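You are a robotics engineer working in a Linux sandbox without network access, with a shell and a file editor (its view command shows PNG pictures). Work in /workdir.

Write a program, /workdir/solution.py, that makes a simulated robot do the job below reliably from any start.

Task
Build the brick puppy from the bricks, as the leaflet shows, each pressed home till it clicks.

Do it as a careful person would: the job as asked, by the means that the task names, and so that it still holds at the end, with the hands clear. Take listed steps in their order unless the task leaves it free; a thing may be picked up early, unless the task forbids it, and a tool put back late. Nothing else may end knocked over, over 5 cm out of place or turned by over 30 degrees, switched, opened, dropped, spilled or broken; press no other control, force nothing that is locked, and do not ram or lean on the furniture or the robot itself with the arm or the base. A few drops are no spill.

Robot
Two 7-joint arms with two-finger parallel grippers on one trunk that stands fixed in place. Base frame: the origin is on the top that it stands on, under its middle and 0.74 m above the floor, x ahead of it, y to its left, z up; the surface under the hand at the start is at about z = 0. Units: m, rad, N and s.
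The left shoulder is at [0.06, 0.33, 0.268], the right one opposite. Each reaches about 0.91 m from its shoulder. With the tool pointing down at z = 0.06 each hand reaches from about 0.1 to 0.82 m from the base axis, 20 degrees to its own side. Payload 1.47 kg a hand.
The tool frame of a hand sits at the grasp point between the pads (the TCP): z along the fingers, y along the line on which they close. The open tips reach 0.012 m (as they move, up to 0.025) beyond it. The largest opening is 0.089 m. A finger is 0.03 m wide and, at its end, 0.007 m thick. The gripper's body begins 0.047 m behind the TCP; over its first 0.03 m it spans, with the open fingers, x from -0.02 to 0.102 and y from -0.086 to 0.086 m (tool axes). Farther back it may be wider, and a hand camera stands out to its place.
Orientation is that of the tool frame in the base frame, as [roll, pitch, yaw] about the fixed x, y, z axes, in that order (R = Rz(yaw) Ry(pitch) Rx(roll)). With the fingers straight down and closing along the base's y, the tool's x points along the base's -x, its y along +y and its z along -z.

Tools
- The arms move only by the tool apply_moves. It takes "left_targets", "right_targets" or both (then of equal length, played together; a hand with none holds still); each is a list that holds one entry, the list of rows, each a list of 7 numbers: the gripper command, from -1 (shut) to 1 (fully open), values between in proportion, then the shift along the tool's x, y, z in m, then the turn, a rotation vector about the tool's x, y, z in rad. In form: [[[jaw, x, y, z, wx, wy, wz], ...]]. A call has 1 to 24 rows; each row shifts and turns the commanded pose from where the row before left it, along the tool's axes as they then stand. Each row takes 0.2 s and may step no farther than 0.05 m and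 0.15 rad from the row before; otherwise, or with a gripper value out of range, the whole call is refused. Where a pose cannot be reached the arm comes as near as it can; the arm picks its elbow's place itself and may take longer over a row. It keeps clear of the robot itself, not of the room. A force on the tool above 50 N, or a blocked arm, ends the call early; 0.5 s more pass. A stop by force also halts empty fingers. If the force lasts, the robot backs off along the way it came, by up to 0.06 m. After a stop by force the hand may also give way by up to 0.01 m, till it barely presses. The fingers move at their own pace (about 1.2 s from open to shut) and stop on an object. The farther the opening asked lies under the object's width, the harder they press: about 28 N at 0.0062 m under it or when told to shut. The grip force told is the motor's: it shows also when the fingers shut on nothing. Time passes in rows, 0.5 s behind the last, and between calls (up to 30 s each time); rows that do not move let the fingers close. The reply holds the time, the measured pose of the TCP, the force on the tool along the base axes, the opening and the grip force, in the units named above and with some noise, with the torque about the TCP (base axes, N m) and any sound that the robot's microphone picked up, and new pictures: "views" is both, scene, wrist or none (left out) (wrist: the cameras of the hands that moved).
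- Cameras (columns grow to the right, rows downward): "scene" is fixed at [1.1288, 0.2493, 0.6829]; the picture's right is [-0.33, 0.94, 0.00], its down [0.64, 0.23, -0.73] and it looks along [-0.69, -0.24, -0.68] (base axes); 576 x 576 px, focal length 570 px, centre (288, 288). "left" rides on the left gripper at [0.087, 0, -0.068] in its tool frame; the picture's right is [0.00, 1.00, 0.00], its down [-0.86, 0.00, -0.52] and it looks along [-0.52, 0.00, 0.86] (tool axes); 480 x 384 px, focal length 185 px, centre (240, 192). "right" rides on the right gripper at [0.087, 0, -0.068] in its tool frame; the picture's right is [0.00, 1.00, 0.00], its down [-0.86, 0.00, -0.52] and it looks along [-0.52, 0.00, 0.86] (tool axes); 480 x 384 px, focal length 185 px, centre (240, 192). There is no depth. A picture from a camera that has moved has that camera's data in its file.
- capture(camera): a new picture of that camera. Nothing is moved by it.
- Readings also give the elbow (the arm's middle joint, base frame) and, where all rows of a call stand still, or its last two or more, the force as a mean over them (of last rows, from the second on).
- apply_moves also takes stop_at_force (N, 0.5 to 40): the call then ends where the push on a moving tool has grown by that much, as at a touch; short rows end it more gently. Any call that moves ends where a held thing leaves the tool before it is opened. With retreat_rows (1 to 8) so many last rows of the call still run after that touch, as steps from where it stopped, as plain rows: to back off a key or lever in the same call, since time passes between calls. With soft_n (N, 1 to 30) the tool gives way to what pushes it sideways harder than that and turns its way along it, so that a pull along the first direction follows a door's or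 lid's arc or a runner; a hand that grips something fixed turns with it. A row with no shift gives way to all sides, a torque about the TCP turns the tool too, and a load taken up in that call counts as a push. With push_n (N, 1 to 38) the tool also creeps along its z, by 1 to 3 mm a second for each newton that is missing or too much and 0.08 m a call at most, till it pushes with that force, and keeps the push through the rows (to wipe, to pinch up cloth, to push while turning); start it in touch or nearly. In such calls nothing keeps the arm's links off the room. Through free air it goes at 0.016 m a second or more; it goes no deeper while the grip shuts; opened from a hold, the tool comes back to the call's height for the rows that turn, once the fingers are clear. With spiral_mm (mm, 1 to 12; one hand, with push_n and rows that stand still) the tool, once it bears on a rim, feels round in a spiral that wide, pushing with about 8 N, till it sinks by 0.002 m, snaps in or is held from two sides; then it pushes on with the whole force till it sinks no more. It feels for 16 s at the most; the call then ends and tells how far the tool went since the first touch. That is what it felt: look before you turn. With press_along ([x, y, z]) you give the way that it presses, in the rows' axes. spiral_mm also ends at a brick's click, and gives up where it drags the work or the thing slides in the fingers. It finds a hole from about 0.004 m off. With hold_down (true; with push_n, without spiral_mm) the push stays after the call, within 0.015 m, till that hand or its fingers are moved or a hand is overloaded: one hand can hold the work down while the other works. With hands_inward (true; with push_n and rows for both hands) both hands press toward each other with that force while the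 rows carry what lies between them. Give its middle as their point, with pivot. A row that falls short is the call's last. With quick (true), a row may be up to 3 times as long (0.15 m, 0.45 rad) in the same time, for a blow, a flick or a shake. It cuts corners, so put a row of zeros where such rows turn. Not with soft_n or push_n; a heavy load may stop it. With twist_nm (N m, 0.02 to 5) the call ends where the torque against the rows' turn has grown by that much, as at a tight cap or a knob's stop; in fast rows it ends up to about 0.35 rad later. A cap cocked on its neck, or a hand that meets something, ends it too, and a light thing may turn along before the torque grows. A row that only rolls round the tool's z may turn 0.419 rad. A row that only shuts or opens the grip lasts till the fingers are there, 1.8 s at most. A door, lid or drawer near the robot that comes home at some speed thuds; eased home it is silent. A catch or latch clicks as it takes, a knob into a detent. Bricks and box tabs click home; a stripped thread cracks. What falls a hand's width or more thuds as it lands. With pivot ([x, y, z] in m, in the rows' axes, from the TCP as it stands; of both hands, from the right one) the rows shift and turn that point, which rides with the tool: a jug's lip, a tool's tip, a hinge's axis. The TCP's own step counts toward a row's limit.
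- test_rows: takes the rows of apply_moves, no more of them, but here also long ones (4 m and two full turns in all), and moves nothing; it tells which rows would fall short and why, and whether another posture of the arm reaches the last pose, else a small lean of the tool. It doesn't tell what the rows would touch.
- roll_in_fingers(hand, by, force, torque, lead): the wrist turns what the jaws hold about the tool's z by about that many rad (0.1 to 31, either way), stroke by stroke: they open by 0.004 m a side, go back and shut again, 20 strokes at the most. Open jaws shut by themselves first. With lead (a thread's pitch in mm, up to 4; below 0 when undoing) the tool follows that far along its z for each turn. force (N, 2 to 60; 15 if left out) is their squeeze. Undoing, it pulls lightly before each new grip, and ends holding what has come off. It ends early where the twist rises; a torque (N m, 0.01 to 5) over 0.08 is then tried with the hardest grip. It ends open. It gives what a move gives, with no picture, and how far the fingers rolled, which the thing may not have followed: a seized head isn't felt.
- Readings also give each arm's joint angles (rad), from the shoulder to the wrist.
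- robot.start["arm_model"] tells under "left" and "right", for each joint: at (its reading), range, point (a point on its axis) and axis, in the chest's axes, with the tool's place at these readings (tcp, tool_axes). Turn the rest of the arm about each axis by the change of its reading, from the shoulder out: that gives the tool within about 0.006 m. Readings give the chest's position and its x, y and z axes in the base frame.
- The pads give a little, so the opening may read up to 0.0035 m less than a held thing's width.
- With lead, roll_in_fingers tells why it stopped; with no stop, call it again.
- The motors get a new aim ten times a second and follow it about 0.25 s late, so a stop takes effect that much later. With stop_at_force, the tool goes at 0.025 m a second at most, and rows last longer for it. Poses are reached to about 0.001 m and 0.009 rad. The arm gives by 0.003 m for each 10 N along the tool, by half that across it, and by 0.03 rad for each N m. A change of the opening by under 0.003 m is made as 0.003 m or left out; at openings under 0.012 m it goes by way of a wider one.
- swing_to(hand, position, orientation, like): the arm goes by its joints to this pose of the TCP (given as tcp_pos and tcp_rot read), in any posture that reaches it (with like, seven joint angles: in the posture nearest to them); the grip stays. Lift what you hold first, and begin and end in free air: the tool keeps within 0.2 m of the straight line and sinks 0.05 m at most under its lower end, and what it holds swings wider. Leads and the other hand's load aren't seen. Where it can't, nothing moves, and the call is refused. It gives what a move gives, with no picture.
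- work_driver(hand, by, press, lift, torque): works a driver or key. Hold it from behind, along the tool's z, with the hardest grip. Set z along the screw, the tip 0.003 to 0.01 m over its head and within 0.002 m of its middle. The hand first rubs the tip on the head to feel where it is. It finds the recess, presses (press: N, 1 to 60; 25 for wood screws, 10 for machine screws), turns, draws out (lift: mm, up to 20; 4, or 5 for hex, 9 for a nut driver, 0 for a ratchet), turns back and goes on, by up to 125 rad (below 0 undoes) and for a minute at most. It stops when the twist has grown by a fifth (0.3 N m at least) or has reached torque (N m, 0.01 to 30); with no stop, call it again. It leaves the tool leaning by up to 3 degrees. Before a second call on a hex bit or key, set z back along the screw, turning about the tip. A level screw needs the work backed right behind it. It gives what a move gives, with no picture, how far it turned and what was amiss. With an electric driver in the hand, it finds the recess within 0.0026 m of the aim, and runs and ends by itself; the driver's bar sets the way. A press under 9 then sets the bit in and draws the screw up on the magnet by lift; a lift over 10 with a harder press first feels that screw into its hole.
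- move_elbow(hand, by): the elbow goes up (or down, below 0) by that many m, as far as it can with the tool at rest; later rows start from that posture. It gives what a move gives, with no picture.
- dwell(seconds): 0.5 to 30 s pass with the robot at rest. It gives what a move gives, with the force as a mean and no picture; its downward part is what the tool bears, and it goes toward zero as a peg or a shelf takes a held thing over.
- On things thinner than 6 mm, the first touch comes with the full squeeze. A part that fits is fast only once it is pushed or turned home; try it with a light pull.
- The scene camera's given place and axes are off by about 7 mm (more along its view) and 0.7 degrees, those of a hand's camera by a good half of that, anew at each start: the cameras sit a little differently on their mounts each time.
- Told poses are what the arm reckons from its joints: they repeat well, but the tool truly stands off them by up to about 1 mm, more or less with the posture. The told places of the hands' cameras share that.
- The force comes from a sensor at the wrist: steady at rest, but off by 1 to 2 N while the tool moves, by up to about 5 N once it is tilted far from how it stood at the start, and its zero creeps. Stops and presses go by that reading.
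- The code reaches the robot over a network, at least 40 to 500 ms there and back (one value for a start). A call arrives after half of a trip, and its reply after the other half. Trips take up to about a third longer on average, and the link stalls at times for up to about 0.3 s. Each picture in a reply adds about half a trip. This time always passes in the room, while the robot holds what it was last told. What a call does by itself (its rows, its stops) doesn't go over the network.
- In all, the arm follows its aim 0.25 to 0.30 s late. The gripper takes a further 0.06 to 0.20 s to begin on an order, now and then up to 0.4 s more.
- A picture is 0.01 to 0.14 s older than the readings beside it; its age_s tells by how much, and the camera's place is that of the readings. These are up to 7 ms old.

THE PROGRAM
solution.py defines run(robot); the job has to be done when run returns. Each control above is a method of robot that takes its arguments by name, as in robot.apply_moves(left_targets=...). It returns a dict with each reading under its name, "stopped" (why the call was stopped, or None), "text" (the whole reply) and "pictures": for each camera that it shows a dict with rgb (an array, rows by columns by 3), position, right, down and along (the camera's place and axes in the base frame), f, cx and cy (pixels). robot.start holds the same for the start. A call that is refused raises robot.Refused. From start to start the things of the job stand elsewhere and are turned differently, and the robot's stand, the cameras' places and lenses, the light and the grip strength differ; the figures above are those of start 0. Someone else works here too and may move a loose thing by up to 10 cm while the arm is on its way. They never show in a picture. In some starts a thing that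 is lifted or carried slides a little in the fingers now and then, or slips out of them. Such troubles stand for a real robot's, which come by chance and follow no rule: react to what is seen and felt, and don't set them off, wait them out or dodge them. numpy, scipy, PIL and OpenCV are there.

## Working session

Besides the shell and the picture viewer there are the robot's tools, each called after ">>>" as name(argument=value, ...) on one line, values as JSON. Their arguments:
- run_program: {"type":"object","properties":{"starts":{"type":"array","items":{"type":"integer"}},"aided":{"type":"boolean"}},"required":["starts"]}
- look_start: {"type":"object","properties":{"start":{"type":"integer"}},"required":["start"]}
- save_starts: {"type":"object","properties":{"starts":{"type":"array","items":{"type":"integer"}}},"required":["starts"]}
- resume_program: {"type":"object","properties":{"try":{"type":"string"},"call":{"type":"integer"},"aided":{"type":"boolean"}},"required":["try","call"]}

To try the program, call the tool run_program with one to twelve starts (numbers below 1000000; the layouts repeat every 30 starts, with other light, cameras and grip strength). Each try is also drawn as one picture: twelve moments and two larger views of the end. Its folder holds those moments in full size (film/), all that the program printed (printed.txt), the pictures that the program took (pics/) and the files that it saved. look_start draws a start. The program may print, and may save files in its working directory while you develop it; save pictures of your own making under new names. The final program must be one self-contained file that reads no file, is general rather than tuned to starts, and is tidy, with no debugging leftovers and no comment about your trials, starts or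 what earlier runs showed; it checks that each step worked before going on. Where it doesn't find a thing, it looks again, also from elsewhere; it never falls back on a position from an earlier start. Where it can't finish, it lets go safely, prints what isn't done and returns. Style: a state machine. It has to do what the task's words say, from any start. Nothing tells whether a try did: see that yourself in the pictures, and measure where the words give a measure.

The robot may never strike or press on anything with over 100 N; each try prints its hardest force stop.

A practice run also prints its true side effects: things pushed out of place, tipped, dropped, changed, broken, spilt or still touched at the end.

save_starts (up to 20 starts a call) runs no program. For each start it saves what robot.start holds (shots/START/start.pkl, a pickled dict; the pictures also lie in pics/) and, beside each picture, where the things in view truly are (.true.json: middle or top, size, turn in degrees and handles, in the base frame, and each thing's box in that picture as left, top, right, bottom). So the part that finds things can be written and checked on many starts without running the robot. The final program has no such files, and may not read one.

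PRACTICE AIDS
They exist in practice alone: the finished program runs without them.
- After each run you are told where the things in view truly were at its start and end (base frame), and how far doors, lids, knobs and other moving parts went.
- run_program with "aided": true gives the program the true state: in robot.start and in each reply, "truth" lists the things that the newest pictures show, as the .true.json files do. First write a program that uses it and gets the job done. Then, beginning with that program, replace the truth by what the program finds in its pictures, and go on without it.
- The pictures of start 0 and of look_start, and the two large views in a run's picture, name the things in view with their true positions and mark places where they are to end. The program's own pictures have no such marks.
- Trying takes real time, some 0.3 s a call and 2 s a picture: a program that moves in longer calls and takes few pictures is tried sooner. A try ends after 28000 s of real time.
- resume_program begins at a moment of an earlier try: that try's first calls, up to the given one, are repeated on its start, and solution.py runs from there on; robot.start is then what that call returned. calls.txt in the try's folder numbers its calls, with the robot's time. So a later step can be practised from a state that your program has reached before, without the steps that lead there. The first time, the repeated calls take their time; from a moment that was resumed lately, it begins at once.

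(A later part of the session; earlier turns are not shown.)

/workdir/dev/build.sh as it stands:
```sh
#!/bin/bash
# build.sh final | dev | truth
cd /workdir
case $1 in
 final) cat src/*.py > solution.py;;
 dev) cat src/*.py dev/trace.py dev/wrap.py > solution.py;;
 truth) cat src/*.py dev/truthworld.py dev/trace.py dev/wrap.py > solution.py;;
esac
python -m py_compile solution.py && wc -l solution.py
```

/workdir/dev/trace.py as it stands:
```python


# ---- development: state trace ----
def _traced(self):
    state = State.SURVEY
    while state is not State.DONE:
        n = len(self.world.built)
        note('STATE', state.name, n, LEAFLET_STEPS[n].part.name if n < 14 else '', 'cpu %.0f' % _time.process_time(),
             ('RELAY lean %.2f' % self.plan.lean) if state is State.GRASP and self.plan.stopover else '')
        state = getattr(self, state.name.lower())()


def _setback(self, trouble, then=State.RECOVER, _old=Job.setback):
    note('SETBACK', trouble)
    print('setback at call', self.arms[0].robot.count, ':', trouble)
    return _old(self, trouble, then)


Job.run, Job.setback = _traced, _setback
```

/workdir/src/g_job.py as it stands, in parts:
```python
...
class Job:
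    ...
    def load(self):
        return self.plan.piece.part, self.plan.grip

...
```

View /workdir/v/m.png

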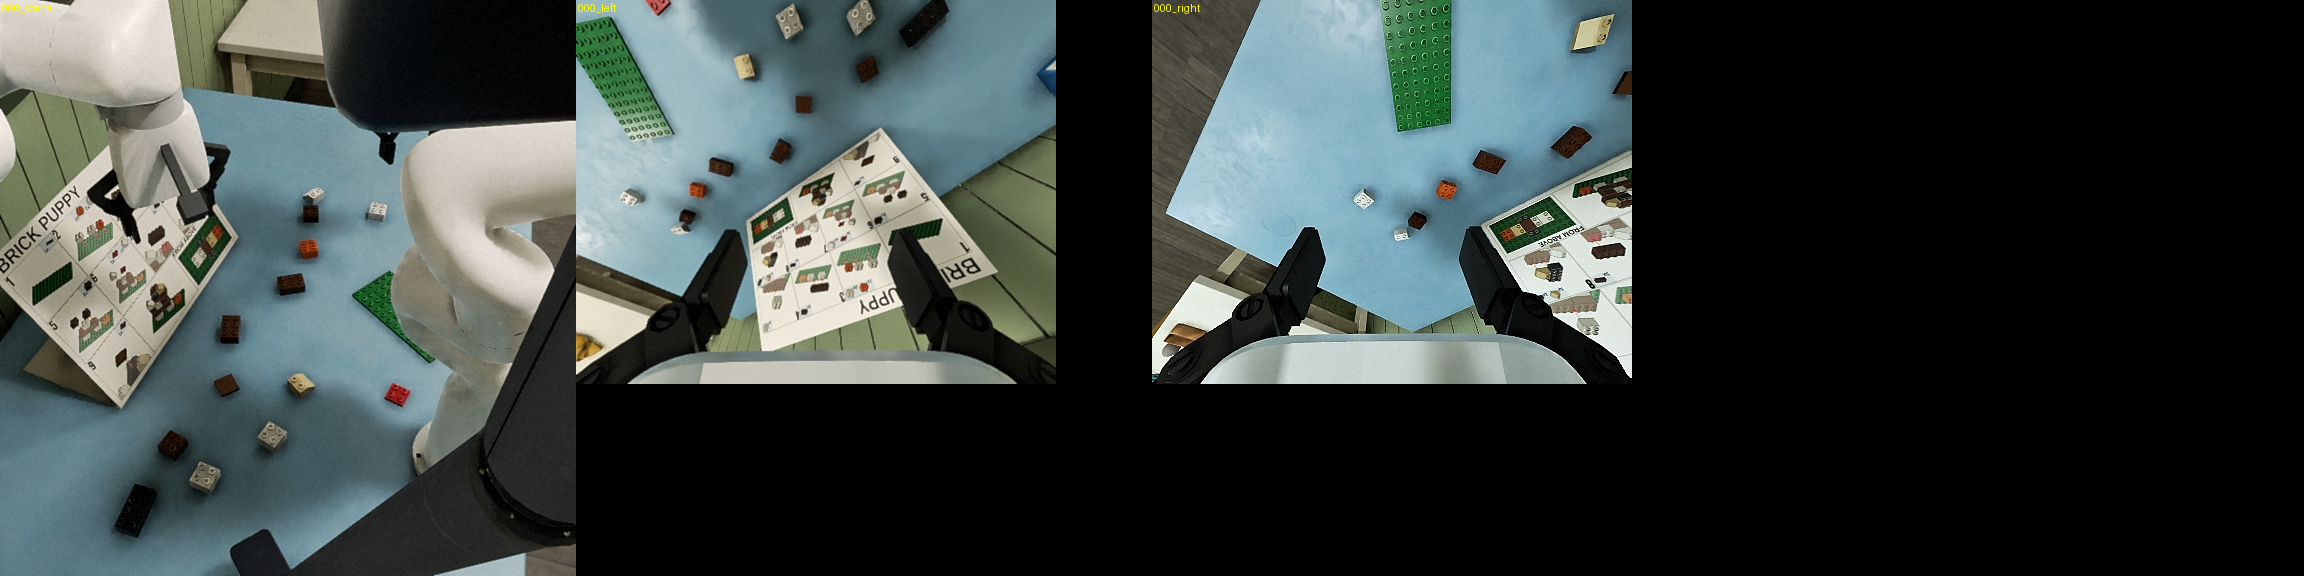

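```bash
cd /workdir; bash dev/build.sh truth
```

```text
1518 solution.py
```

>>> run_program(starts=[32,33], aided=true)

```text
start 32: the program ran to its end; ended at 244 s after 187 calls; force stops 0; side effects: none; picture: runs/011_start32/film.png
truly, at the start (base frame, m): green base plate middle [0.382, 0.183, 0.005], turned 45.0 degrees; white two-by-two brick middle [0.478, 0.077, 0.012], turned 71.0 degrees; white two-by-two brick middle [0.235, -0.09, 0.012], turned -53.0 degrees; orange two-by-two brick middle [0.151, -0.041, 0.012], turned 24.0 degrees; brown two-by-three brick middle [0.243, 0.231, 0.012], turned -47.0 degrees; brown two-by-three brick middle [0.149, 0.255, 0.012], turned 18.0 degrees; white two-by-two brick middle [0.288, 0.485, 0.012], turned 140.0 degrees; brown two-by-two brick middle [0.335, 0.349, 0.012], turned 138.0 degrees; brown two-by-two brick middle [0.519, 0.13, 0.012], turned 43.0 degrees; white two-by-two sloped brick middle [0.274, 0.025, 0.012], turned -2.0 degrees; red two-by-two building plate middle [0.391, 0.534, 0.005], turned 75.0 degrees; brown two-by-four brick middle [0.551, 0.257, 0.012], turned 10.0 degrees; black two-by-four brick middle [0.523, 0.397, 0.012], turned -118.0 degrees; beige two-by-two sloped brick middle [0.355, 0.437, 0.012], turned 48.0 degrees; brown two-by-two building tile middle [0.501, 0.304, 0.003], turned -122.0 degrees; leaflet middle [0.539, -0.062, 0.133], turned -134.0 degrees
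truly, at the end (base frame, m): green base plate middle [0.378, 0.175, 0.005], turned 45.0 degrees; white two-by-two brick middle [0.344, 0.141, 0.018], turned -45.0 degrees; white two-by-two brick middle [0.389, 0.187, 0.018], turned -45.0 degrees; orange two-by-two brick middle [0.423, 0.221, 0.018], turned -135.0 degrees; brown two-by-three brick middle [0.35, 0.147, 0.037], turned -135.0 degrees; brown two-by-three brick middle [0.149, 0.255, 0.012], turned 18.0 degrees; white two-by-two brick middle [0.288, 0.485, 0.012], turned 140.0 degrees; brown two-by-two brick middle [0.335, 0.349, 0.012], turned 138.0 degrees; brown two-by-two brick middle [0.519, 0.13, 0.012], turned 43.0 degrees; white two-by-two sloped brick middle [0.274, 0.025, 0.012], turned -2.0 degrees; red two-by-two building plate middle [0.391, 0.534, 0.005], turned 75.0 degrees; brown two-by-four brick middle [0.551, 0.257, 0.012], turned 10.0 degrees; black two-by-four brick middle [0.523, 0.397, 0.012], turned -118.0 degrees; beige two-by-two sloped brick middle [0.355, 0.437, 0.012], turned 48.0 degrees; brown two-by-two building tile middle [0.501, 0.304, 0.003], turned -122.0 degrees; leaflet middle [0.539, -0.062, 0.133], turned -134.0 degrees
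setback at call 137 : no way to the brown 2x3 brick
setback at call 140 : no way to the brown 2x3 brick
setback at call 143 : no way to the brown 2x3 brick
setback at call 147 : no way to the brown 2x3 brick
setback at call 150 : no way to the brown 2x3 brick
setback at call 154 : no way to the brown 2x3 brick
setback at call 158 : no way to the brown 2x3 brick
setback at call 161 : no way to the brown 2x3 brick
setback at call 165 : no way to the brown 2x3 brick
setback at call 169 : no way to the brown 2x3 brick
setback at call 172 : no way to the brown 2x3 brick
setback at call 176 : no way to the brown 2x3 brick
setback at call 179 : no way to the brown 2x3 brick
setback at call 183 : no way to the brown 2x3 brick
setback at call 186 : no way to the brown 2x3 brick
Not done, as no way to the brown 2x3 brick. Still to put on: brown 2x3 brick (step 3), white 2x2 brick (step 4), brown 2x2 brick (step 5), brown 2x2 brick (step 5), white slope (step 6), red 2x2 plate (step 6), brown 2x4 brick (step 7), black 2x4 brick (step 8), beige slope (step 8), brown tile (step 9).
real 401 s, cpu 15 s

start 33: the program ran to its end; ended at 407 s after 296 calls; force stops 0; side effects: none; picture: runs/011_start33/film.png
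truly, at the start (base frame, m): green base plate middle [0.313, -0.034, 0.005], turned 96.0 degrees; white two-by-two brick middle [0.437, 0.111, 0.012], turned 157.0 degrees; white two-by-two brick middle [0.259, -0.31, 0.012], turned 134.0 degrees; orange two-by-two brick middle [0.423, -0.156, 0.012], turned -122.0 degrees; brown two-by-three brick middle [0.138, -0.011, 0.012], turned 166.0 degrees; brown two-by-three brick middle [0.157, -0.112, 0.012], turned 119.0 degrees; white two-by-two brick middle [0.414, -0.001, 0.012], turned -38.0 degrees; brown two-by-two brick middle [0.15, -0.432, 0.012], turned 78.0 degrees; brown two-by-two brick middle [0.308, 0.359, 0.012], turned 111.0 degrees; white two-by-two sloped brick middle [0.424, -0.222, 0.012], turned 139.0 degrees; red two-by-two building plate middle [0.528, 0.248, 0.005], turned 57.0 degrees; brown two-by-four brick middle [0.204, 0.288, 0.012], turned -169.0 degrees; black two-by-four brick middle [0.437, 0.221, 0.012], turned -105.0 degrees; beige two-by-two sloped brick middle [0.136, 0.155, 0.012], turned -99.0 degrees; brown two-by-two building tile middle [0.33, 0.139, 0.003], turned -142.0 degrees; leaflet middle [0.6, -0.069, 0.133], turned -84.0 degrees
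truly, at the end (base frame, m): green base plate middle [0.284, -0.235, 0.005], turned 45.0 degrees; white two-by-two brick middle [0.437, 0.111, 0.012], turned 157.0 degrees; white two-by-two brick middle [0.296, -0.224, 0.018], turned -45.0 degrees; orange two-by-two brick middle [0.33, -0.19, 0.019], turned -135.0 degrees; brown two-by-three brick middle [0.138, -0.011, 0.012], turned 166.0 degrees; brown two-by-three brick middle [0.157, -0.112, 0.012], turned 119.0 degrees; white two-by-two brick middle [0.25, -0.269, 0.018], turned 135.0 degrees; brown two-by-two brick middle [0.15, -0.432, 0.012], turned 78.0 degrees; brown two-by-two brick middle [0.308, 0.359, 0.012], turned 111.0 degrees; white two-by-two sloped brick middle [0.424, -0.222, 0.012], turned 139.0 degrees; red two-by-two building plate middle [0.528, 0.248, 0.005], turned 57.0 degrees; brown two-by-four brick middle [0.204, 0.288, 0.012], turned -169.0 degrees; black two-by-four brick middle [0.437, 0.221, 0.012], turned -105.0 degrees; beige two-by-two sloped brick middle [0.136, 0.155, 0.012], turned -99.0 degrees; brown two-by-two building tile middle [0.33, 0.139, 0.003], turned -142.0 degrees; sidewalk chalk box middle [0.665, 0.5, 0.023], turned -78.0 degrees
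setback at call 204 : the orange 2x2 brick does not click home
setback at call 294 : the orange 2x2 brick was not found in reach
Not done, as the orange 2x2 brick was not found in reach. Still to put on: orange 2x2 brick (step 2), brown 2x3 brick (step 3), brown 2x3 brick (step 3), white 2x2 brick (step 4), brown 2x2 brick (step 5), brown 2x2 brick (step 5), white slope (step 6), red 2x2 plate (step 6), brown 2x4 brick (step 7), black 2x4 brick (step 8), beige slope (step 8), brown tile (step 9).
real 695 s, cpu 21 s
```

```bash
cd /workdir; cut -c1-190 runs/011_start32/notes.txt | sed -n 1,215p
```

```text
STATE SURVEY 0 white 2x2 brick cpu 1 
  #1 move_ left 0.9  [0.3784, 0.5171, 0.3438] F [0.1, 0.0, 0.0] w 0.0887 
  #2 apply left 1.7  [0.3781, 0.5169, 0.3595] F [0.0, -0.3, 0.0] w 0.0887 
  #3 move_ right 2.6  [0.385, 0.0682, 0.3177] F [0.0, -0.1, -0.1] w 0.0887 
  #4 apply right 3.8  [0.385, 0.0679, 0.36] F [0.0, 0.1, -0.3] w 0.0887 
  #5 apply left 4.6  [0.3783, 0.5168, 0.3593] F [0.1, -0.1, -0.1] w 0.0887 
  #6 swing left 7.4  [0.3785, 0.5166, 0.3599] F [0.1, -0.1, -0.2] w 0.0887 
  #7 apply left 8.2  [0.3784, 0.5167, 0.3598] F [0.2, 0.1, -0.3] w 0.0887 
  #8 swing left 10.8  [0.3787, 0.5165, 0.3597] F [0.2, 0.1, -0.2] w 0.0887 
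  #9 apply left 11.7  [0.3787, 0.5165, 0.3596] F [0.0, 0.0, -0.4] w 0.0887 
  #10 swing left 14.3  [0.3787, 0.5163, 0.3595] F [0.0, 0.2, -0.2] w 0.0887 
  #11 apply left 15.2  [0.3787, 0.5162, 0.3595] F [0.1, 0.0, -0.4] w 0.0887 
  #12 apply right 16.1  [0.3851, 0.068, 0.36] F [0.0, 0.2, 0.0] w 0.0887 
  #13 swing right 18.8  [0.3853, 0.0677, 0.3596] F [0.1, -0.2, -0.1] w 0.0887 
  #14 apply right 19.6  [0.3853, 0.0677, 0.3597] F [0.0, -0.2, 0.0] w 0.0887 
  #15 swing right 22.3  [0.3849, 0.0678, 0.3595] F [-0.1, -0.1, 0.1] w 0.0887 
  #16 apply right 23.1  [0.3848, 0.0678, 0.3593] F [-0.4, -0.1, -0.1] w 0.0887 
  #17 swing right 25.8  [0.3857, 0.0679, 0.3589] F [-0.1, -0.2, -0.1] w 0.0887 
  #18 apply right 26.6  [0.3858, 0.0679, 0.3589] F [0.0, 0.1, -0.4] w 0.0887 
STATE CHOOSE 0 white 2x2 brick cpu 8 
STATE CALIBRATE 0 white 2x2 brick cpu 8 
  #19 swing right 35.2  [0.3896, 0.2224, 0.101] F [-0.1, 0.5, -0.6] w 0.0887 
  #20 apply right 36.0  [0.3897, 0.2222, 0.1009] F [0.1, -0.1, 0.1] w 0.0887 
  #21 swing right 38.8  [0.3421, 0.1901, 0.1] F [-0.1, -0.2, 0.1] w 0.0887 
  #22 apply right 39.6  [0.3426, 0.1906, 0.1003] F [0.2, 0.0, -0.2] w 0.0887 
  #23 swing right 42.4  [0.3746, 0.1441, 0.1009] F [-0.1, -0.1, 0.2] w 0.0887 
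  #24 apply right 43.2  [0.3746, 0.1442, 0.1008] F [-0.2, 0.2, 0.0] w 0.0887 
  #25 swing right 45.9  [0.4217, 0.1755, 0.1003] F [-0.1, -0.3, 0.0] w 0.0887 
  #26 apply right 46.7  [0.4217, 0.1753, 0.1004] F [-0.1, 0.0, 0.1] w 0.0887 
STATE CHOOSE 0 white 2x2 brick cpu 9 
STATE APPROACH 0 white 2x2 brick cpu 9 
  #27 apply right 48.7  [0.4217, 0.1753, 0.1004] F [0.0, 0.0, 0.0] w 0.0455 
  #28 swing right 49.8  [0.4777, 0.077, 0.1012] F [-0.1, 0.1, -0.2] w 0.0455 
  #29 apply right 50.6  [0.4782, 0.0769, 0.1012] F [-0.2, 0.1, 0.1] w 0.0455 
STATE GRASP 0 white 2x2 brick cpu 9 
  #30 apply right 51.8  [0.4778, 0.0777, 0.0674] F [0.2, -0.4, 0.5] w 0.0455 
  #31 apply right 53.8 {'stop_at_force': 6} [0.4777, 0.0763, 0.0341] F [0.0, 0.0, 0.3] w 0.0455 
  #32 apply right 54.6  [0.4784, 0.0772, 0.0314] F [0.0, 0.1, 0.0] w 0.0455 
  #33 apply right 55.4  [0.4785, 0.077, 0.0313] F [-0.1, -0.2, 0.1] w 0.0455 
  #34 apply right 56.2  [0.4784, 0.0772, 0.0312] F [-0.1, 0.1, 0.1] w 0.0455 
  #35 apply right 57.1  [0.4784, 0.0771, 0.0313] F [-0.2, -0.3, 0.0] w 0.0455 
  #36 apply right 57.9  [0.4777, 0.0767, 0.0311] F [0.1, 0.0, -0.1] w 0.0455 
  #37 apply right 59.5  [0.4775, 0.0767, 0.0308] F [0.1, 0.0, 0.0] w 0.0316 
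  #38 apply right 60.3  [0.4775, 0.0767, 0.0308] F [-0.2, -0.3, 0.2] w 0.0316 
HELD white 2x2 brick [-0.5  0.1 31. ] tilt 0 
  #39 apply right 61.7  [0.4766, 0.0767, 0.0809] F [0.0, -0.2, -0.3] w 0.0316 
STATE CARRY 0 white 2x2 brick cpu 9 
  #40 swing right 65.0  [0.3486, 0.1496, 0.0823] F [-0.1, -0.2, -0.2] w 0.0316 
  #41 apply right 65.8  [0.3487, 0.1495, 0.0821] F [-0.1, -0.3, -0.3] w 0.0316 
HELD white 2x2 brick [ 0.4  0.2 30.8] tilt 0 
STATE ALIGN 0 white 2x2 brick cpu 10 
  #42 apply right 67.0  [0.3471, 0.1496, 0.069] F [0.0, -0.5, 0.0] w 0.0316 
  #43 apply right 68.6 {'stop_at_force': 5} [0.3475, 0.1492, 0.0463] F [0.0, -0.1, 0.0] w 0.0316 
  #44 apply right 69.4  [0.3475, 0.1493, 0.0466] F [0.0, -0.2, 0.1] w 0.0316 
HELD white 2x2 brick [ 0.5 -0.  30.7] tilt 0 
STATE PRESS 0 white 2x2 brick cpu 10 
  #45 apply right 71.9 {'stop_at_force': 3} [0.3479, 0.1499, 0.0406] F [0.2, 0.4, 0.2] w 0.0316 ["stopped in row 9 (right hand): the force on the tool changed by as much as was asked; the co
  #46 apply right 74.1 {'push_n': 20} [0.3491, 0.1517, 0.0369] F [0.9, 1.5, 16.8] w 0.0316 ['heard: click']
  #47 apply right 75.7 {'push_n': 1} [0.3467, 0.1474, 0.0373] F [-0.4, 0.7, 2.3] w 0.0316 
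STATE CHECK 0 white 2x2 brick cpu 10 
  #48 apply right 77.1  [0.3467, 0.1474, 0.0363] F [0.0, 0.1, -0.2] w 0.0464 
  #49 apply right 78.3  [0.3466, 0.1468, 0.091] F [-0.1, 0.0, 0.0] w 0.0464 
  #50 apply right 79.1  [0.3468, 0.147, 0.091] F [0.1, -0.1, 0.1] w 0.0464 
STATE CHOOSE 1 white 2x2 brick cpu 10 
STATE APPROACH 1 white 2x2 brick cpu 10 
  #51 swing right 80.8  [0.2989, 0.03, 0.1198] F [0.3, -0.3, -0.1] w 0.0464 
  #52 swing right 82.3  [0.2349, -0.0905, 0.1011] F [0.6, 0.0, 0.2] w 0.0464 
  #53 apply right 83.1  [0.235, -0.0899, 0.101] F [0.3, -0.3, 0.0] w 0.0464 
STATE GRASP 1 white 2x2 brick cpu 10 
  #54 apply right 84.3  [0.2345, -0.0899, 0.0672] F [0.3, 0.2, 0.5] w 0.0464 
  #55 apply right 86.3 {'stop_at_force': 6} [0.2351, -0.0906, 0.0343] F [0.0, -0.1, 0.3] w 0.0464 
  #56 apply right 87.2  [0.2357, -0.0897, 0.0312] F [0.0, -0.3, 0.4] w 0.0464 
  #57 apply right 88.0  [0.2353, -0.0904, 0.0314] F [0.0, 0.0, 0.1] w 0.0464 
  #58 apply right 88.8  [0.2341, -0.0904, 0.0313] F [0.1, -0.4, 0.0] w 0.0464 
  #59 apply right 89.6  [0.2352, -0.0897, 0.0313] F [0.2, -0.3, 0.0] w 0.0464 
  #60 apply right 91.2  [0.2353, -0.0897, 0.0313] F [-0.1, -0.3, 0.2] w 0.0316 
  #61 apply right 92.0  [0.2353, -0.0897, 0.0313] F [0.0, -0.1, 0.3] w 0.0316 
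HELD white 2x2 brick [-0.3 -0.6 30.9] tilt 0 
  #62 apply right 93.4  [0.2352, -0.09, 0.0813] F [0.0, -0.1, -0.1] w 0.0316 
STATE CARRY 1 white 2x2 brick cpu 10 
  #63 swing right 95.0  [0.3257, 0.0621, 0.1116] F [0.0, -0.1, -0.1] w 0.0316 
  #64 swing right 96.6  [0.3929, 0.1921, 0.082] F [0.2, -0.4, -0.2] w 0.0316 
  #65 apply right 97.4  [0.3928, 0.192, 0.082] F [0.0, -0.1, 0.2] w 0.0316 
HELD white 2x2 brick [ 0.   0.2 31.6] tilt 0 
STATE ALIGN 1 white 2x2 brick cpu 10 
  #66 apply right 98.3  [0.3924, 0.1938, 0.0712] F [0.3, -0.4, 0.0] w 0.0316 
  #67 apply right 99.9 {'stop_at_force': 5} [0.3916, 0.1934, 0.0462] F [0.0, -0.1, -0.2] w 0.0316 
  #68 apply right 100.7  [0.3928, 0.1928, 0.0469] F [0.3, 0.0, -0.2] w 0.0316 
  #69 apply right 101.5  [0.3914, 0.193, 0.0468] F [0.2, -0.3, -0.3] w 0.0316 
  #70 apply right 102.5  [0.3922, 0.1934, 0.0469] F [0.1, -0.1, 0.0] w 0.0316 
  #71 apply right 103.2  [0.3921, 0.1935, 0.0473] F [0.2, -0.2, 0.0] w 0.0316 
HELD white 2x2 brick [ 0.4  0.5 30.9] tilt 0 
  #72 apply right 104.2  [0.3915, 0.1928, 0.0471] F [0.0, -0.1, 0.0] w 0.0316 
  #73 apply right 105.0  [0.3912, 0.1926, 0.0459] F [0.0, -0.1, -0.1] w 0.0316 
  #74 apply right 105.8  [0.3917, 0.1925, 0.0471] F [0.2, -0.2, 0.1] w 0.0316 
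  #75 apply right 106.6  [0.3911, 0.1927, 0.0461] F [0.1, 0.0, 0.1] w 0.0316 
  #76 apply right 107.4  [0.3916, 0.1927, 0.0463] F [0.2, -0.2, -0.1] w 0.0316 
  #77 apply right 108.2  [0.3915, 0.1929, 0.0464] F [0.0, -0.2, 0.1] w 0.0316 
HELD white 2x2 brick [-0.1 -0.  30.9] tilt 0 
STATE PRESS 1 white 2x2 brick cpu 10 
  #78 apply right 110.9 {'stop_at_force': 3} [0.3917, 0.1934, 0.0409] F [0.1, -0.6, 0.9] w 0.0316 ["stopped in row 10 (right hand): the force on the tool changed by as much as was asked; the
  #79 apply right 113.1 {'push_n': 20} [0.3934, 0.1953, 0.0375] F [0.1, -0.7, 18.5] w 0.0316 ['heard: click']
  #80 apply right 114.7 {'push_n': 1} [0.3906, 0.1914, 0.0374] F [0.7, 0.9, 2.4] w 0.0316 
STATE CHECK 1 white 2x2 brick cpu 10 
  #81 apply right 116.1  [0.3908, 0.1913, 0.0366] F [0.4, -0.2, 0.2] w 0.0464 
  #82 apply right 117.3  [0.3902, 0.1904, 0.0906] F [-0.1, 0.0, -0.1] w 0.0464 
  #83 apply right 118.1  [0.3903, 0.1908, 0.0909] F [0.2, -0.3, -0.1] w 0.0464 
STATE CHOOSE 2 orange 2x2 brick cpu 11 
STATE APPROACH 2 orange 2x2 brick cpu 11 
  #84 swing right 119.9  [0.2592, 0.0989, 0.1282] F [0.2, -0.2, 0.1] w 0.0464 
  #85 swing right 121.6  [0.1507, -0.0414, 0.1013] F [0.2, -0.4, 0.0] w 0.0464 
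  #86 apply right 122.4  [0.151, -0.0411, 0.1014] F [0.3, -0.2, 0.2] w 0.0464 
STATE GRASP 2 orange 2x2 brick cpu 11 
  #87 apply right 123.6  [0.1509, -0.0412, 0.0667] F [0.0, -0.4, -0.1] w 0.0464 
  #88 apply right 125.7 {'stop_at_force': 6} [0.1513, -0.041, 0.0345] F [0.3, -0.3, 0.0] w 0.0464 
  #89 apply right 126.5  [0.1509, -0.0414, 0.0313] F [0.3, 0.0, 0.3] w 0.0464 
  #90 apply right 127.3  [0.1509, -0.0412, 0.0316] F [0.3, -0.3, 0.1] w 0.0464 
  #91 apply right 128.9  [0.151, -0.0412, 0.0316] F [0.2, -0.3, 0.5] w 0.0316 
  #92 apply right 129.7  [0.151, -0.0412, 0.0316] F [0.1, -0.3, 0.7] w 0.0316 
HELD orange 2x2 brick [ 0.4 -1.1 31.4] tilt 0 
  #93 apply right 131.1  [0.151, -0.0413, 0.0816] F [0.1, -0.3, 0.1] w 0.0316 
STATE CARRY 2 orange 2x2 brick cpu 11 
  #94 swing right 133.2  [0.2194, 0.0842, 0.112] F [0.2, -0.2, 0.0] w 0.0316 
  #95 swing right 135.3  [0.307, 0.1835, 0.1099] F [0.1, -0.1, 0.0] w 0.0316 
  #96 swing right 137.5  [0.4252, 0.2254, 0.0829] F [-0.1, -0.3, -0.3] w 0.0316 
  #97 apply right 138.3  [0.4252, 0.2255, 0.0824] F [0.4, -0.2, 0.0] w 0.0316 
HELD orange 2x2 brick [-1.  -0.4 32.3] tilt 0 SLID
STATE ALIGN 2 orange 2x2 brick cpu 11 
  #98 apply right 139.3  [0.4244, 0.225, 0.0714] F [0.5, -0.5, 0.3] w 0.0316 
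  #99 apply right 140.9 {'stop_at_force': 5} [0.4244, 0.2247, 0.0473] F [0.2, -0.3, 0.1] w 0.0316 
  #100 apply right 141.7  [0.4243, 0.2245, 0.0473] F [0.3, -0.2, 0.0] w 0.0316 
HELD orange 2x2 brick [-0.9 -0.5 32. ] tilt 0 
STATE PRESS 2 orange 2x2 brick cpu 11 
  #101 apply right 144.2 {'stop_at_force': 3} [0.4242, 0.2247, 0.0415] F [0.4, -0.1, 0.4] w 0.0316 ["stopped in row 9 (right hand): the force on the tool changed by as much as was asked; the
  #102 apply right 146.4 {'push_n': 20} [0.4256, 0.2268, 0.0381] F [1.1, 0.8, 17.4] w 0.0316 ['heard: click']
  #103 apply right 148.0 {'push_n': 1} [0.423, 0.2233, 0.0379] F [0.1, 0.0, 2.4] w 0.0316 
STATE CHECK 2 orange 2x2 brick cpu 11 
  #104 apply right 149.4  [0.4232, 0.2232, 0.0373] F [0.3, -0.2, -0.1] w 0.0464 
  #105 apply right 151.4  [0.4242, 0.2225, 0.0918] F [0.2, -0.4, 0.2] w 0.0464 
  #106 apply right 153.0  [0.4231, 0.2228, 0.0913] F [0.2, -0.4, -0.3] w 0.0464 
STATE CHOOSE 3 brown 2x3 brick cpu 11 
STATE APPROACH 3 brown 2x3 brick cpu 11 
  #107 swing right 155.9  [0.2435, 0.2311, 0.1014] F [0.5, -0.1, 0.1] w 0.0464 
  #108 apply right 156.7  [0.2435, 0.2311, 0.1014] F [0.6, -0.2, -0.1] w 0.0464 
STATE GRASP 3 brown 2x3 brick cpu 12 
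  #109 apply right 157.9  [0.2428, 0.2305, 0.067] F [0.2, -0.3, 0.0] w 0.0464 
  #110 apply right 159.9 {'stop_at_force': 6} [0.243, 0.2306, 0.0339] F [0.2, -0.3, 0.3] w 0.0464 
  #111 apply right 160.7  [0.2426, 0.2316, 0.0315] F [0.2, -0.5, 0.1] w 0.0464 
  #112 apply right 161.5  [0.2425, 0.2317, 0.0318] F [0.0, -0.3, 0.3] w 0.0464 
  #113 apply right 162.4  [0.2436, 0.2313, 0.0305] F [0.3, -0.2, 0.0] w 0.0464 
  #114 apply right 163.2  [0.2434, 0.2308, 0.0317] F [0.2, -0.2, 0.0] w 0.0464 
  #115 apply right 164.0  [0.2427, 0.2308, 0.0318] F [0.1, -0.3, 0.2] w 0.0464 
  #116 apply right 165.6  [0.2428, 0.2308, 0.0316] F [0.5, -0.4, 0.1] w 0.0316 
  #117 apply right 166.4  [0.2428, 0.2308, 0.0316] F [0.5, -0.3, 0.5] w 0.0316 
HELD brown 2x3 brick [ 0.1  0.9 31. ] tilt 0 
  #118 apply right 167.8  [0.243, 0.2307, 0.0816] F [0.4, -0.1, 0.0] w 0.0316 
STATE CARRY 3 brown 2x3 brick cpu 12 
  #119 swing right 170.1  [0.3503, 0.1501, 0.1019] F [0.2, -0.3, -0.1] w 0.0316 
  #120 apply right 170.9  [0.3501, 0.1505, 0.1019] F [-0.1, -0.4, -0.2] w 0.0316 
HELD brown 2x3 brick [ 1.7  0.4 31.6] tilt 0 
STATE ALIGN 3 brown 2x3 brick cpu 12 
  #121 apply right 171.9  [0.3485, 0.1485, 0.0892] F [0.4, -0.4, 0.0] w 0.0316 
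  #122 apply right 173.5 {'stop_at_force': 5} [0.3488, 0.1492, 0.0655] F [0.3, -0.4, 0.0] w 0.0316 
  #123 apply right 174.3  [0.349, 0.1495, 0.0668] F [0.0, -0.4, 0.0] w 0.0316 
  #124 apply right 175.1  [0.3489, 0.1495, 0.0667] F [0.0, -0.5, -0.1] w 0.0316 
  #125 apply right 175.9  [0.3489, 0.1492, 0.0656] F [0.2, -0.2, -0.2] w 0.0316 
  #126 apply right 176.7  [0.3487, 0.1494, 0.0668] F [0.1, -0.2, -0.1] w 0.0316 
  #127 apply right 177.7  [0.3487, 0.1496, 0.0662] F [-0.2, 0.1, 0.2] w 0.0316 
  #128 apply right 178.5  [0.3486, 0.1496, 0.0662] F [0.2, -0.6, -0.2] w 0.0316 
HELD brown 2x3 brick [ 1.8 -0.  32. ] tilt 0 
  #129 apply right 179.4  [0.3495, 0.1492, 0.0661] F [0.2, -0.3, -0.3] w 0.0316 
  #130 apply right 180.2  [0.3495, 0.1494, 0.0661] F [0.3, -0.3, -0.1] w 0.0316 
HELD brown 2x3 brick [ 1.9 -0.  31.9] tilt 0 
STATE PRESS 3 brown 2x3 brick cpu 12 
  #131 apply right 182.8 {'stop_at_force': 3} [0.3497, 0.1495, 0.0602] F [0.7, -0.2, 0.4] w 0.0316 ["stopped in row 9 (right hand): the force on the tool changed by as much as was asked; the
  #132 apply right 185.0 {'push_n': 20} [0.3509, 0.1512, 0.0569] F [0.1, -1.5, 19.0] w 0.0316 ['heard: click']
  #133 apply right 186.6 {'push_n': 1} [0.3487, 0.1468, 0.057] F [-0.3, -0.9, 2.7] w 0.0316 
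STATE CHECK 3 brown 2x3 brick cpu 12 
  #134 apply right 188.1  [0.3486, 0.1468, 0.0559] F [0.3, -0.3, -0.2] w 0.0464 
  #135 apply right 189.2  [0.3479, 0.1472, 0.1105] F [0.7, -0.3, -0.2] w 0.0464 
  #136 apply right 190.1  [0.348, 0.1473, 0.1104] F [0.2, -0.4, -0.1] w 0.0464 
STATE CHOOSE 4 brown 2x3 brick cpu 12 
STATE APPROACH 4 brown 2x3 brick cpu 12 
  #137 REFUSED swing_to it found no way there; nothing moved
SETBACK no way to the brown 2x3 brick
STATE RECOVER 4 brown 2x3 brick cpu 12 
  #138 apply right 191.7  [0.3473, 0.1468, 0.1808] F [0.2, -0.4, 0.4] w 0.0464 
  #139 apply right 192.5  [0.3474, 0.1471, 0.1807] F [0.6, -0.2, 0.1] w 0.0464 
STATE CHOOSE 4 brown 2x3 brick cpu 12 
STATE APPROACH 4 brown 2x3 brick cpu 12 
  #140 REFUSED swing_to it found no way there; nothing moved
SETBACK no way to the brown 2x3 brick
STATE RECOVER 4 brown 2x3 brick cpu 12 
  #141 apply right 194.2  [0.347, 0.1469, 0.2503] F [0.3, -0.2, 0.2] w 0.0464 
  #142 apply right 195.0  [0.3471, 0.147, 0.2501] F [0.0, -0.2, -0.2] w 0.0464 
STATE CHOOSE 4 brown 2x3 brick cpu 13 
STATE APPROACH 4 brown 2x3 brick cpu 13 
  #143 REFUSED swing_to it found no way there; nothing moved
SETBACK no way to the brown 2x3 brick
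STATE RECOVER 4 brown 2x3 brick cpu 13 
  #144 apply right 196.7  [0.3471, 0.1464, 0.3199] F [0.2, -0.1, -0.3] w 0.0464 
  #145 apply right 197.6  [0.3472, 0.1466, 0.3204] F [-0.2, -0.4, 0.0] w 0.0464 
STATE CHOOSE 4 brown 2x3 brick cpu 13 
STATE APPROACH 4 brown 2x3 brick cpu 13 
  #146 swing right 200.0  [0.3413, 0.1923, 0.2387] F [0.2, -0.4, 0.2] w 0.0464 
  #147 REFUSED swing_to it found no way there; nothing moved
SETBACK no way to the brown 2x3 brick
STATE RECOVER 4 brown 2x3 brick cpu 13 
  #148 apply right 201.5  [0.3416, 0.1919, 0.3084] F [0.1, 0.3, -0.2] w 0.0464 
  #149 apply right 202.3  [0.3421, 0.1919, 0.3093] F [0.3, -0.1, -0.1] w 0.0464 
STATE CHOOSE 4 brown 2x3 brick cpu 13 
STATE APPROACH 4 brown 2x3 brick cpu 13 
  #150 REFUSED swing_to it found no way there; nothing moved
SETBACK no way to the brown 2x3 brick
STATE RECOVER 4 brown 2x3 brick cpu 13 
```

View /workdir/runs/011_start33/film.png

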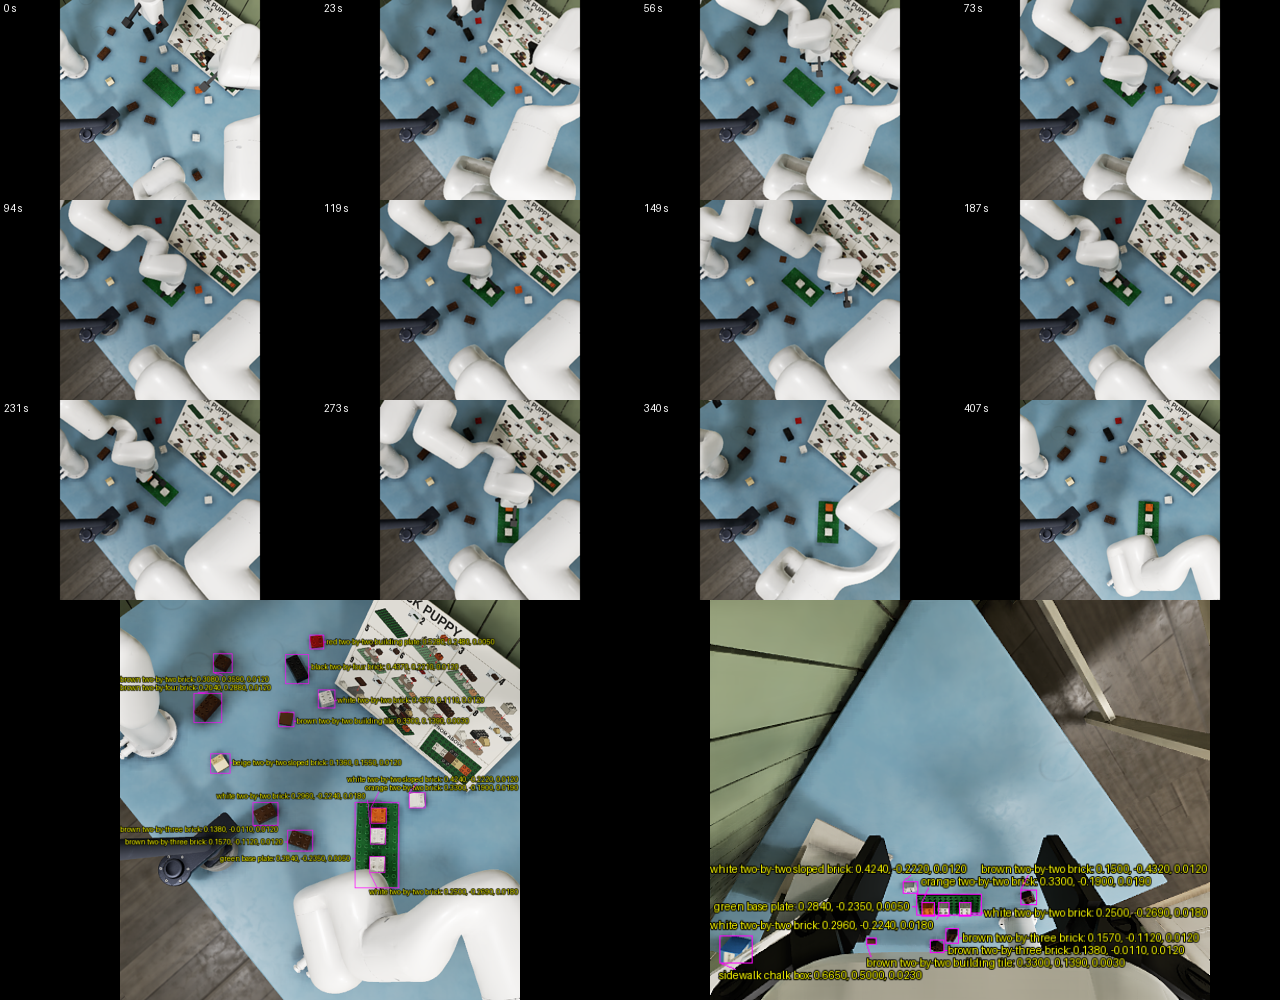

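```bash
cd /workdir; grep -n "" runs/011_start33/notes.txt | cut -c1-200 | awk '/STATE (ALIGN|PRESS)/{p=1} /STATE (CHOOSE|APPROACH)/{p=0} p' | cut -d: -f2- | sed 's/apply //; s/stopped in row.*/STOP/; s/stop_at_force/saf/' | grep -v "STATE ALIGN" | awk '/push_n|saf|STATE|HELD|SETB/' | head -100
```

```text
  #45 left 76.2 {'saf': 5} [0.318, -0.0818, 0.0472] F [-0.2, 0.0, 0.2] w 0.0315 
HELD white 2x2 brick [ 0.1  0.4 31.4] tilt 0 
HELD white 2x2 brick [ 0.1  0.1 31.6] tilt 0 
STATE PRESS 0 white 2x2 brick cpu 10 
  #51 left 83.0 {'saf': 3} [0.3183, -0.0827, 0.0411] F [-0.4, 0.0, 0.4] w 0.0315 ["STOP
  #52 left 85.2 {'push_n': 20} [0.3199, -0.0847, 0.0378] F [-0.8, 0.4, 18.8] w 0.0315 ['heard: click']
  #53 left 86.8 {'push_n': 1} [0.317, -0.0807, 0.0377] F [-0.2, -0.5, 2.8] w 0.0315 
STATE CHECK 0 white 2x2 brick cpu 10 
  #71 left 112.8 {'saf': 5} [0.31, -0.0157, 0.0453] F [-0.5, 0.0, 0.4] w 0.0315 
HELD white 2x2 brick [ 2. -0. 31.] tilt 0 
HELD white 2x2 brick [ 1.1  0.2 30.6] tilt 0 
HELD white 2x2 brick [ 1.9 -0.  31.2] tilt 0 
HELD white 2x2 brick [ 1.8  0.1 30.8] tilt 0 
STATE PRESS 1 white 2x2 brick cpu 11 
  #91 left 131.0 {'saf': 3} [0.3098, -0.0162, 0.0409] F [-0.1, -0.1, 0.2] w 0.0315 ["STOP
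  #92 left 133.2 {'push_n': 20} [0.3108, -0.0175, 0.0376] F [-0.6, 1.0, 20.1] w 0.0315 ['heard: click']
  #93 left 135.0 {'push_n': 1} [0.3076, -0.0139, 0.0376] F [-0.2, -0.6, 2.5] w 0.0315 
STATE CHECK 1 white 2x2 brick cpu 11 
  #114 left 159.3 {'saf': 5} [0.3021, 0.0318, 0.0463] F [0.1, 0.4, 0.1] w 0.0315 
HELD orange 2x2 brick [-0.5 -0.1 30.9] tilt 0 
STATE PRESS 2 orange 2x2 brick cpu 12 
  #116 left 162.3 {'saf': 3} [0.3026, 0.0316, 0.0417] F [0.0, 0.3, 0.4] w 0.0315 ["STOP
  #117 left 164.5 {'push_n': 20} [0.3041, 0.0296, 0.0415] F [-0.7, 0.1, 18.4] w 0.0315 
  #118 left 166.7 {'push_n': 30} [0.3038, 0.0295, 0.0402] F [-0.3, -0.8, 28.8] w 0.0315 
  #119 left 168.3 {'push_n': 1} [0.2986, 0.0357, 0.0397] F [0.4, -0.1, 1.1] w 0.0315 
HELD orange 2x2 brick [-0.5  0.1 29.4] tilt 2 
HELD orange 2x2 brick [-0.1 -0.  29.3] tilt 0 
HELD orange 2x2 brick [-0.4  0.1 29.3] tilt 0 
STATE PRESS 2 orange 2x2 brick cpu 12 
  #132 left 180.6 {'saf': 3} [0.2995, 0.0362, 0.0406] F [-0.3, 0.1, 0.5] w 0.0315 ["STOP
  #133 left 182.8 {'push_n': 20} [0.3007, 0.0347, 0.0405] F [-0.5, -1.0, 18.7] w 0.0315 
  #134 left 185.0 {'push_n': 30} [0.3007, 0.0345, 0.0393] F [0.2, 0.1, 28.4] w 0.0315 
  #135 left 186.6 {'push_n': 1} [0.2959, 0.0408, 0.0394] F [-0.1, -0.2, 0.6] w 0.0315 
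HELD orange 2x2 brick [-0.6 -0.3 29. ] tilt 2 
HELD orange 2x2 brick [-1.1  0.  29.2] tilt 1 
STATE PRESS 2 orange 2x2 brick cpu 12 
  #143 left 195.1 {'saf': 3} [0.2949, 0.0418, 0.0384] F [0.0, 0.2, 0.3] w 0.0315 ["STOP
  #144 left 197.3 {'push_n': 20} [0.2958, 0.0407, 0.0354] F [-1.5, 0.7, 20.1] w 0.0315 
  #145 left 199.5 {'push_n': 30} [0.2958, 0.0407, 0.0354] F [-1.7, -0.1, 31.1] w 0.0315 
  #146 left 201.1 {'push_n': 1} [0.2905, 0.0468, 0.0353] F [0.4, -0.6, 2.1] w 0.0315 
HELD orange 2x2 brick [-0.4 -0.6 28.1] tilt 1 
HELD orange 2x2 brick [-1.1 -0.3 28.5] tilt 1 
HELD orange 2x2 brick [-0.8 -0.4 29.2] tilt 1 
HELD orange 2x2 brick [-0.2  0.2 28.6] tilt 1 
HELD orange 2x2 brick [-1.1 -0.7 28.7] tilt 1 
STATE PRESS 2 orange 2x2 brick cpu 13 
  #168 left 222.3 {'saf': 3} [0.2873, 0.0453, 0.0356] F [-0.6, -0.3, -0.2] w 0.0315 ["STOP
  #169 left 224.5 {'push_n': 20} [0.2889, 0.0435, 0.0352] F [-0.7, 0.4, 19.8] w 0.0315 
  #170 left 226.7 {'push_n': 30} [0.2889, 0.0436, 0.0352] F [-1.9, -1.1, 28.8] w 0.0315 
  #171 left 228.3 {'push_n': 1} [0.2838, 0.0495, 0.0358] F [0.3, -0.9, 2.3] w 0.0315 
HELD orange 2x2 brick [-0.1 -0.3 28.4] tilt 2 
HELD orange 2x2 brick [-0.2  0.3 28.6] tilt 1 
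HELD orange 2x2 brick [-0.1  0.3 28.8] tilt 1 
HELD orange 2x2 brick [-0.1 -0.6 28.2] tilt 1 
HELD orange 2x2 brick [-0.5 -0.3 28.9] tilt 1 
STATE PRESS 2 orange 2x2 brick cpu 14 
  #200 left 256.2 {'saf': 3} [0.2814, 0.0553, 0.0355] F [-0.7, -0.2, 0.6] w 0.0315 ["STOP
  #201 left 258.4 {'push_n': 20} [0.2825, 0.0539, 0.0354] F [-2.0, 0.2, 18.0] w 0.0315 
  #202 left 260.6 {'push_n': 30} [0.2825, 0.0538, 0.0354] F [0.2, 0.2, 27.1] w 0.0315 
  #203 left 262.2 {'push_n': 1} [0.2773, 0.0604, 0.0356] F [-0.2, -0.4, 0.2] w 0.0315 
SETBACK the orange 2x2 brick does not click home
STATE RECOVER 2 orange 2x2 brick cpu 14 
STATE SET_DOWN 2 orange 2x2 brick cpu 14 
  #209 left 270.1 {'saf': 3} [0.3292, -0.1903, 0.0355] F [-0.4, -0.1, 0.0] w 0.0315 ["STOP
```

```bash
cd /workdir; cat > /tmp/p.py <<'E'
import sys; sys.path.insert(0,'/workdir/dev')
from data import *
log=[l for l in pickle.load(open(glob.glob('/workdir/runs/'+sys.argv[1]+'*')[0]+'/log.pkl','rb')) if l[0]!='note']
h=sys.argv[2]
for k in sys.argv[3:]:
    a,b=map(int,k.split('-'))
    for i in range(a,b+1):
        n,kw,r=log[i]
        print(i,{k:v for k,v in kw.items() if 'targets' not in k and k!='views'},np.array(r[h+'_tcp_pos']),np.array(r[h+'_tcp_rot']),'q',np.array(r[h+'_joint angles']),'F',r[h+'_ft_force'],'T',r[h+'_ft_torque'])
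E
python /tmp/p.py 011_start32 right 44-48 77-81; python /tmp/p.py 011_start33 left 115-120; ls runs/00[3-8]*/; grep -h "push\|spiral" runs/00[3-8]*/printed.txt | cut -c1-220 | head -40
```

```text
44 {} [0.3475 0.1493 0.0466] [-3.14  -0.007  0.789] q [1.031 0.529 0.    1.874 0.    0.731 0.243] F [0.0, -0.2, 0.1] T [0.03, -0.02, -0.01]
45 {'stop_at_force': 3} [0.3479 0.1499 0.0406] [-3.14  -0.007  0.789] q [1.03  0.543 0.    1.873 0.    0.717 0.243] F [0.2, 0.4, 0.2] T [0.0, 0.0, -0.02]
46 {'push_n': 20, 'soft_n': 1} [0.3491 0.1517 0.0369] [-3.138 -0.009  0.789] q [ 1.028  0.555  0.003  1.866 -0.002  0.712  0.241] F [0.9, 1.5, 16.8] T [-0.04, -0.06, 0.01]
47 {'push_n': 1, 'soft_n': 1} [0.3467 0.1474 0.0373] [-3.138 -0.004  0.789] q [ 1.025  0.545  0.005  1.881 -0.002  0.71   0.241] F [-0.4, 0.7, 2.3] T [0.04, -0.01, -0.03]
48 {} [0.3467 0.1474 0.0363] [-3.138 -0.005  0.789] q [ 1.025  0.546  0.005  1.883 -0.002  0.709  0.241] F [0.0, 0.1, -0.2] T [0.0, 0.0, -0.03]
77 {} [0.3915 0.1929 0.0464] [ 3.138 -0.004  0.787] q [ 0.988  0.712  0.023  1.562 -0.024  0.864  0.234] F [0.0, -0.2, 0.1] T [0.05, -0.01, -0.03]
78 {'stop_at_force': 3} [0.3917 0.1934 0.0409] [-3.14  -0.009  0.787] q [ 0.986  0.719  0.026  1.571 -0.024  0.843  0.234] F [0.1, -0.6, 0.9] T [0.04, 0.04, -0.01]
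79 {'push_n': 20, 'soft_n': 1} [0.3934 0.1953 0.0375] [-3.14  -0.007  0.787] q [ 0.983  0.735  0.028  1.553 -0.023  0.848  0.232] F [0.1, -0.7, 18.5] T [-0.19, 0.11, -0.01]
80 {'push_n': 1, 'soft_n': 1} [0.3906 0.1914 0.0374] [-3.14  -0.003  0.787] q [ 0.981  0.721  0.03   1.576 -0.024  0.841  0.232] F [0.7, 0.9, 2.4] T [-0.03, 0.1, -0.03]
81 {} [0.3908 0.1913 0.0366] [-3.14  -0.003  0.787] q [ 0.981  0.723  0.03   1.576 -0.024  0.84   0.232] F [0.4, -0.2, 0.2] T [0.04, 0.06, -0.02]
115 {} [0.3022 0.0318 0.0465] [-3.138 -0.002 -1.468] q [ 0.89   0.077  0.     2.564 -0.005  0.497 -0.576] F [0.2, 0.4, 0.1] T [-0.06, 0.01, -0.01]
116 {'stop_at_force': 3} [0.3026 0.0316 0.0417] [-3.138 -0.002 -1.468] q [ 0.888  0.093  0.     2.564 -0.005  0.483 -0.574] F [0.0, 0.3, 0.4] T [-0.04, -0.01, 0.0]
117 {'push_n': 20, 'soft_n': 1} [0.3041 0.0296 0.0415] [-3.136  0.005 -1.468] q [ 0.89   0.101  0.002  2.552 -0.014  0.49  -0.565] F [-0.7, 0.1, 18.4] T [-0.04, -0.08, -0.02]
118 {'push_n': 30, 'soft_n': 1} [0.3038 0.0295 0.0402] [-3.131  0.005 -1.47 ] q [ 0.89   0.103  0.002  2.553 -0.024  0.483 -0.555] F [-0.3, -0.8, 28.8] T [-0.02, -0.05, -0.02]
119 {'push_n': 1, 'soft_n': 1} [0.2986 0.0357 0.0397] [ 3.135  0.026 -1.469] q [ 0.887  0.096  0.003  2.559 -0.017  0.513 -0.562] F [0.4, -0.1, 1.1] T [0.0, -0.04, 0.01]
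120 {} [0.2989 0.0353 0.044 ] [ 3.135  0.026 -1.469] q [ 0.887  0.084  0.005  2.555 -0.017  0.529 -0.564] F [-0.4, -0.1, -0.9] T [0.0, -0.06, -0.02]
runs/003_start8/:
calls.txt
film
film.png
pics
printed.txt
solution.py

runs/004_start8/:
calls.txt
film
film.png
pics
printed.txt
solution.py

runs/005_start8/:
calls.txt
film
film.png
pics
printed.txt
solution.py

runs/006_start8/:
calls.txt
film
film.png
pics
printed.txt
solution.py

runs/007_start8/:
calls.txt
film
film.png
printed.txt
solution.py

runs/008_start8/:
calls.txt
film
film.png
printed.txt
solution.py
RES 0 0 touch 0.1 -0.2 0.0408 push 0.6 0.4 0.0406 F -0.8 -1.3 4.7
RES 1 0 touch 1.3 -0.2 0.0409 push 1.5 0.1 0.0408 F 1.4 -0.5 3.3
RES -1 0 touch -1.1 -0.8 0.0418 push -0.6 0.3 0.0416 F -0.2 0.2 3.8
RES 2 0 touch 1.5 0.6 0.0418 push 2.1 1.3 0.0417 F -0.3 -0.0 4.0
RES -2 0 touch -1.7 0.3 0.0416 push -1.2 0.9 0.0415 F -0.4 0.1 3.9
RES 3 0 touch 3.2 -0.0 0.0417 push 3.2 0.5 0.0417 F -0.1 0.2 4.0
RES -3 0 touch -2.2 -0.2 0.0418 push -1.7 0.5 0.0419 F -0.2 -0.1 4.0
RES 0 1 touch 0.5 1.3 0.0418 push 1.0 1.7 0.0417 F -0.1 -0.0 4.0
RES 0 -1 touch -0.2 -0.8 0.0418 push 0.3 -0.3 0.0418 F 0.0 -0.1 4.0
RES 0 2 touch 0.4 2.2 0.0418 push 0.7 2.7 0.0418 F 0.0 -0.2 4.1
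RES 0 -2 touch 0.1 -1.7 0.0417 push 0.4 -1.2 0.0417 F -0.2 -0.0 4.2
RES 0 3 touch -0.2 3.3 0.0418 push 0.3 4.1 0.0417 F -0.1 -0.1 4.0
RES 0 -3 touch 0.1 -2.8 0.0416 push 0.5 -2.4 0.0416 F -0.2 0.2 4.2
RES 0 0 touch -0.3 0.3 0.0419 push -0.0 0.8 0.0418 F -0.2 0.1 4.4
```

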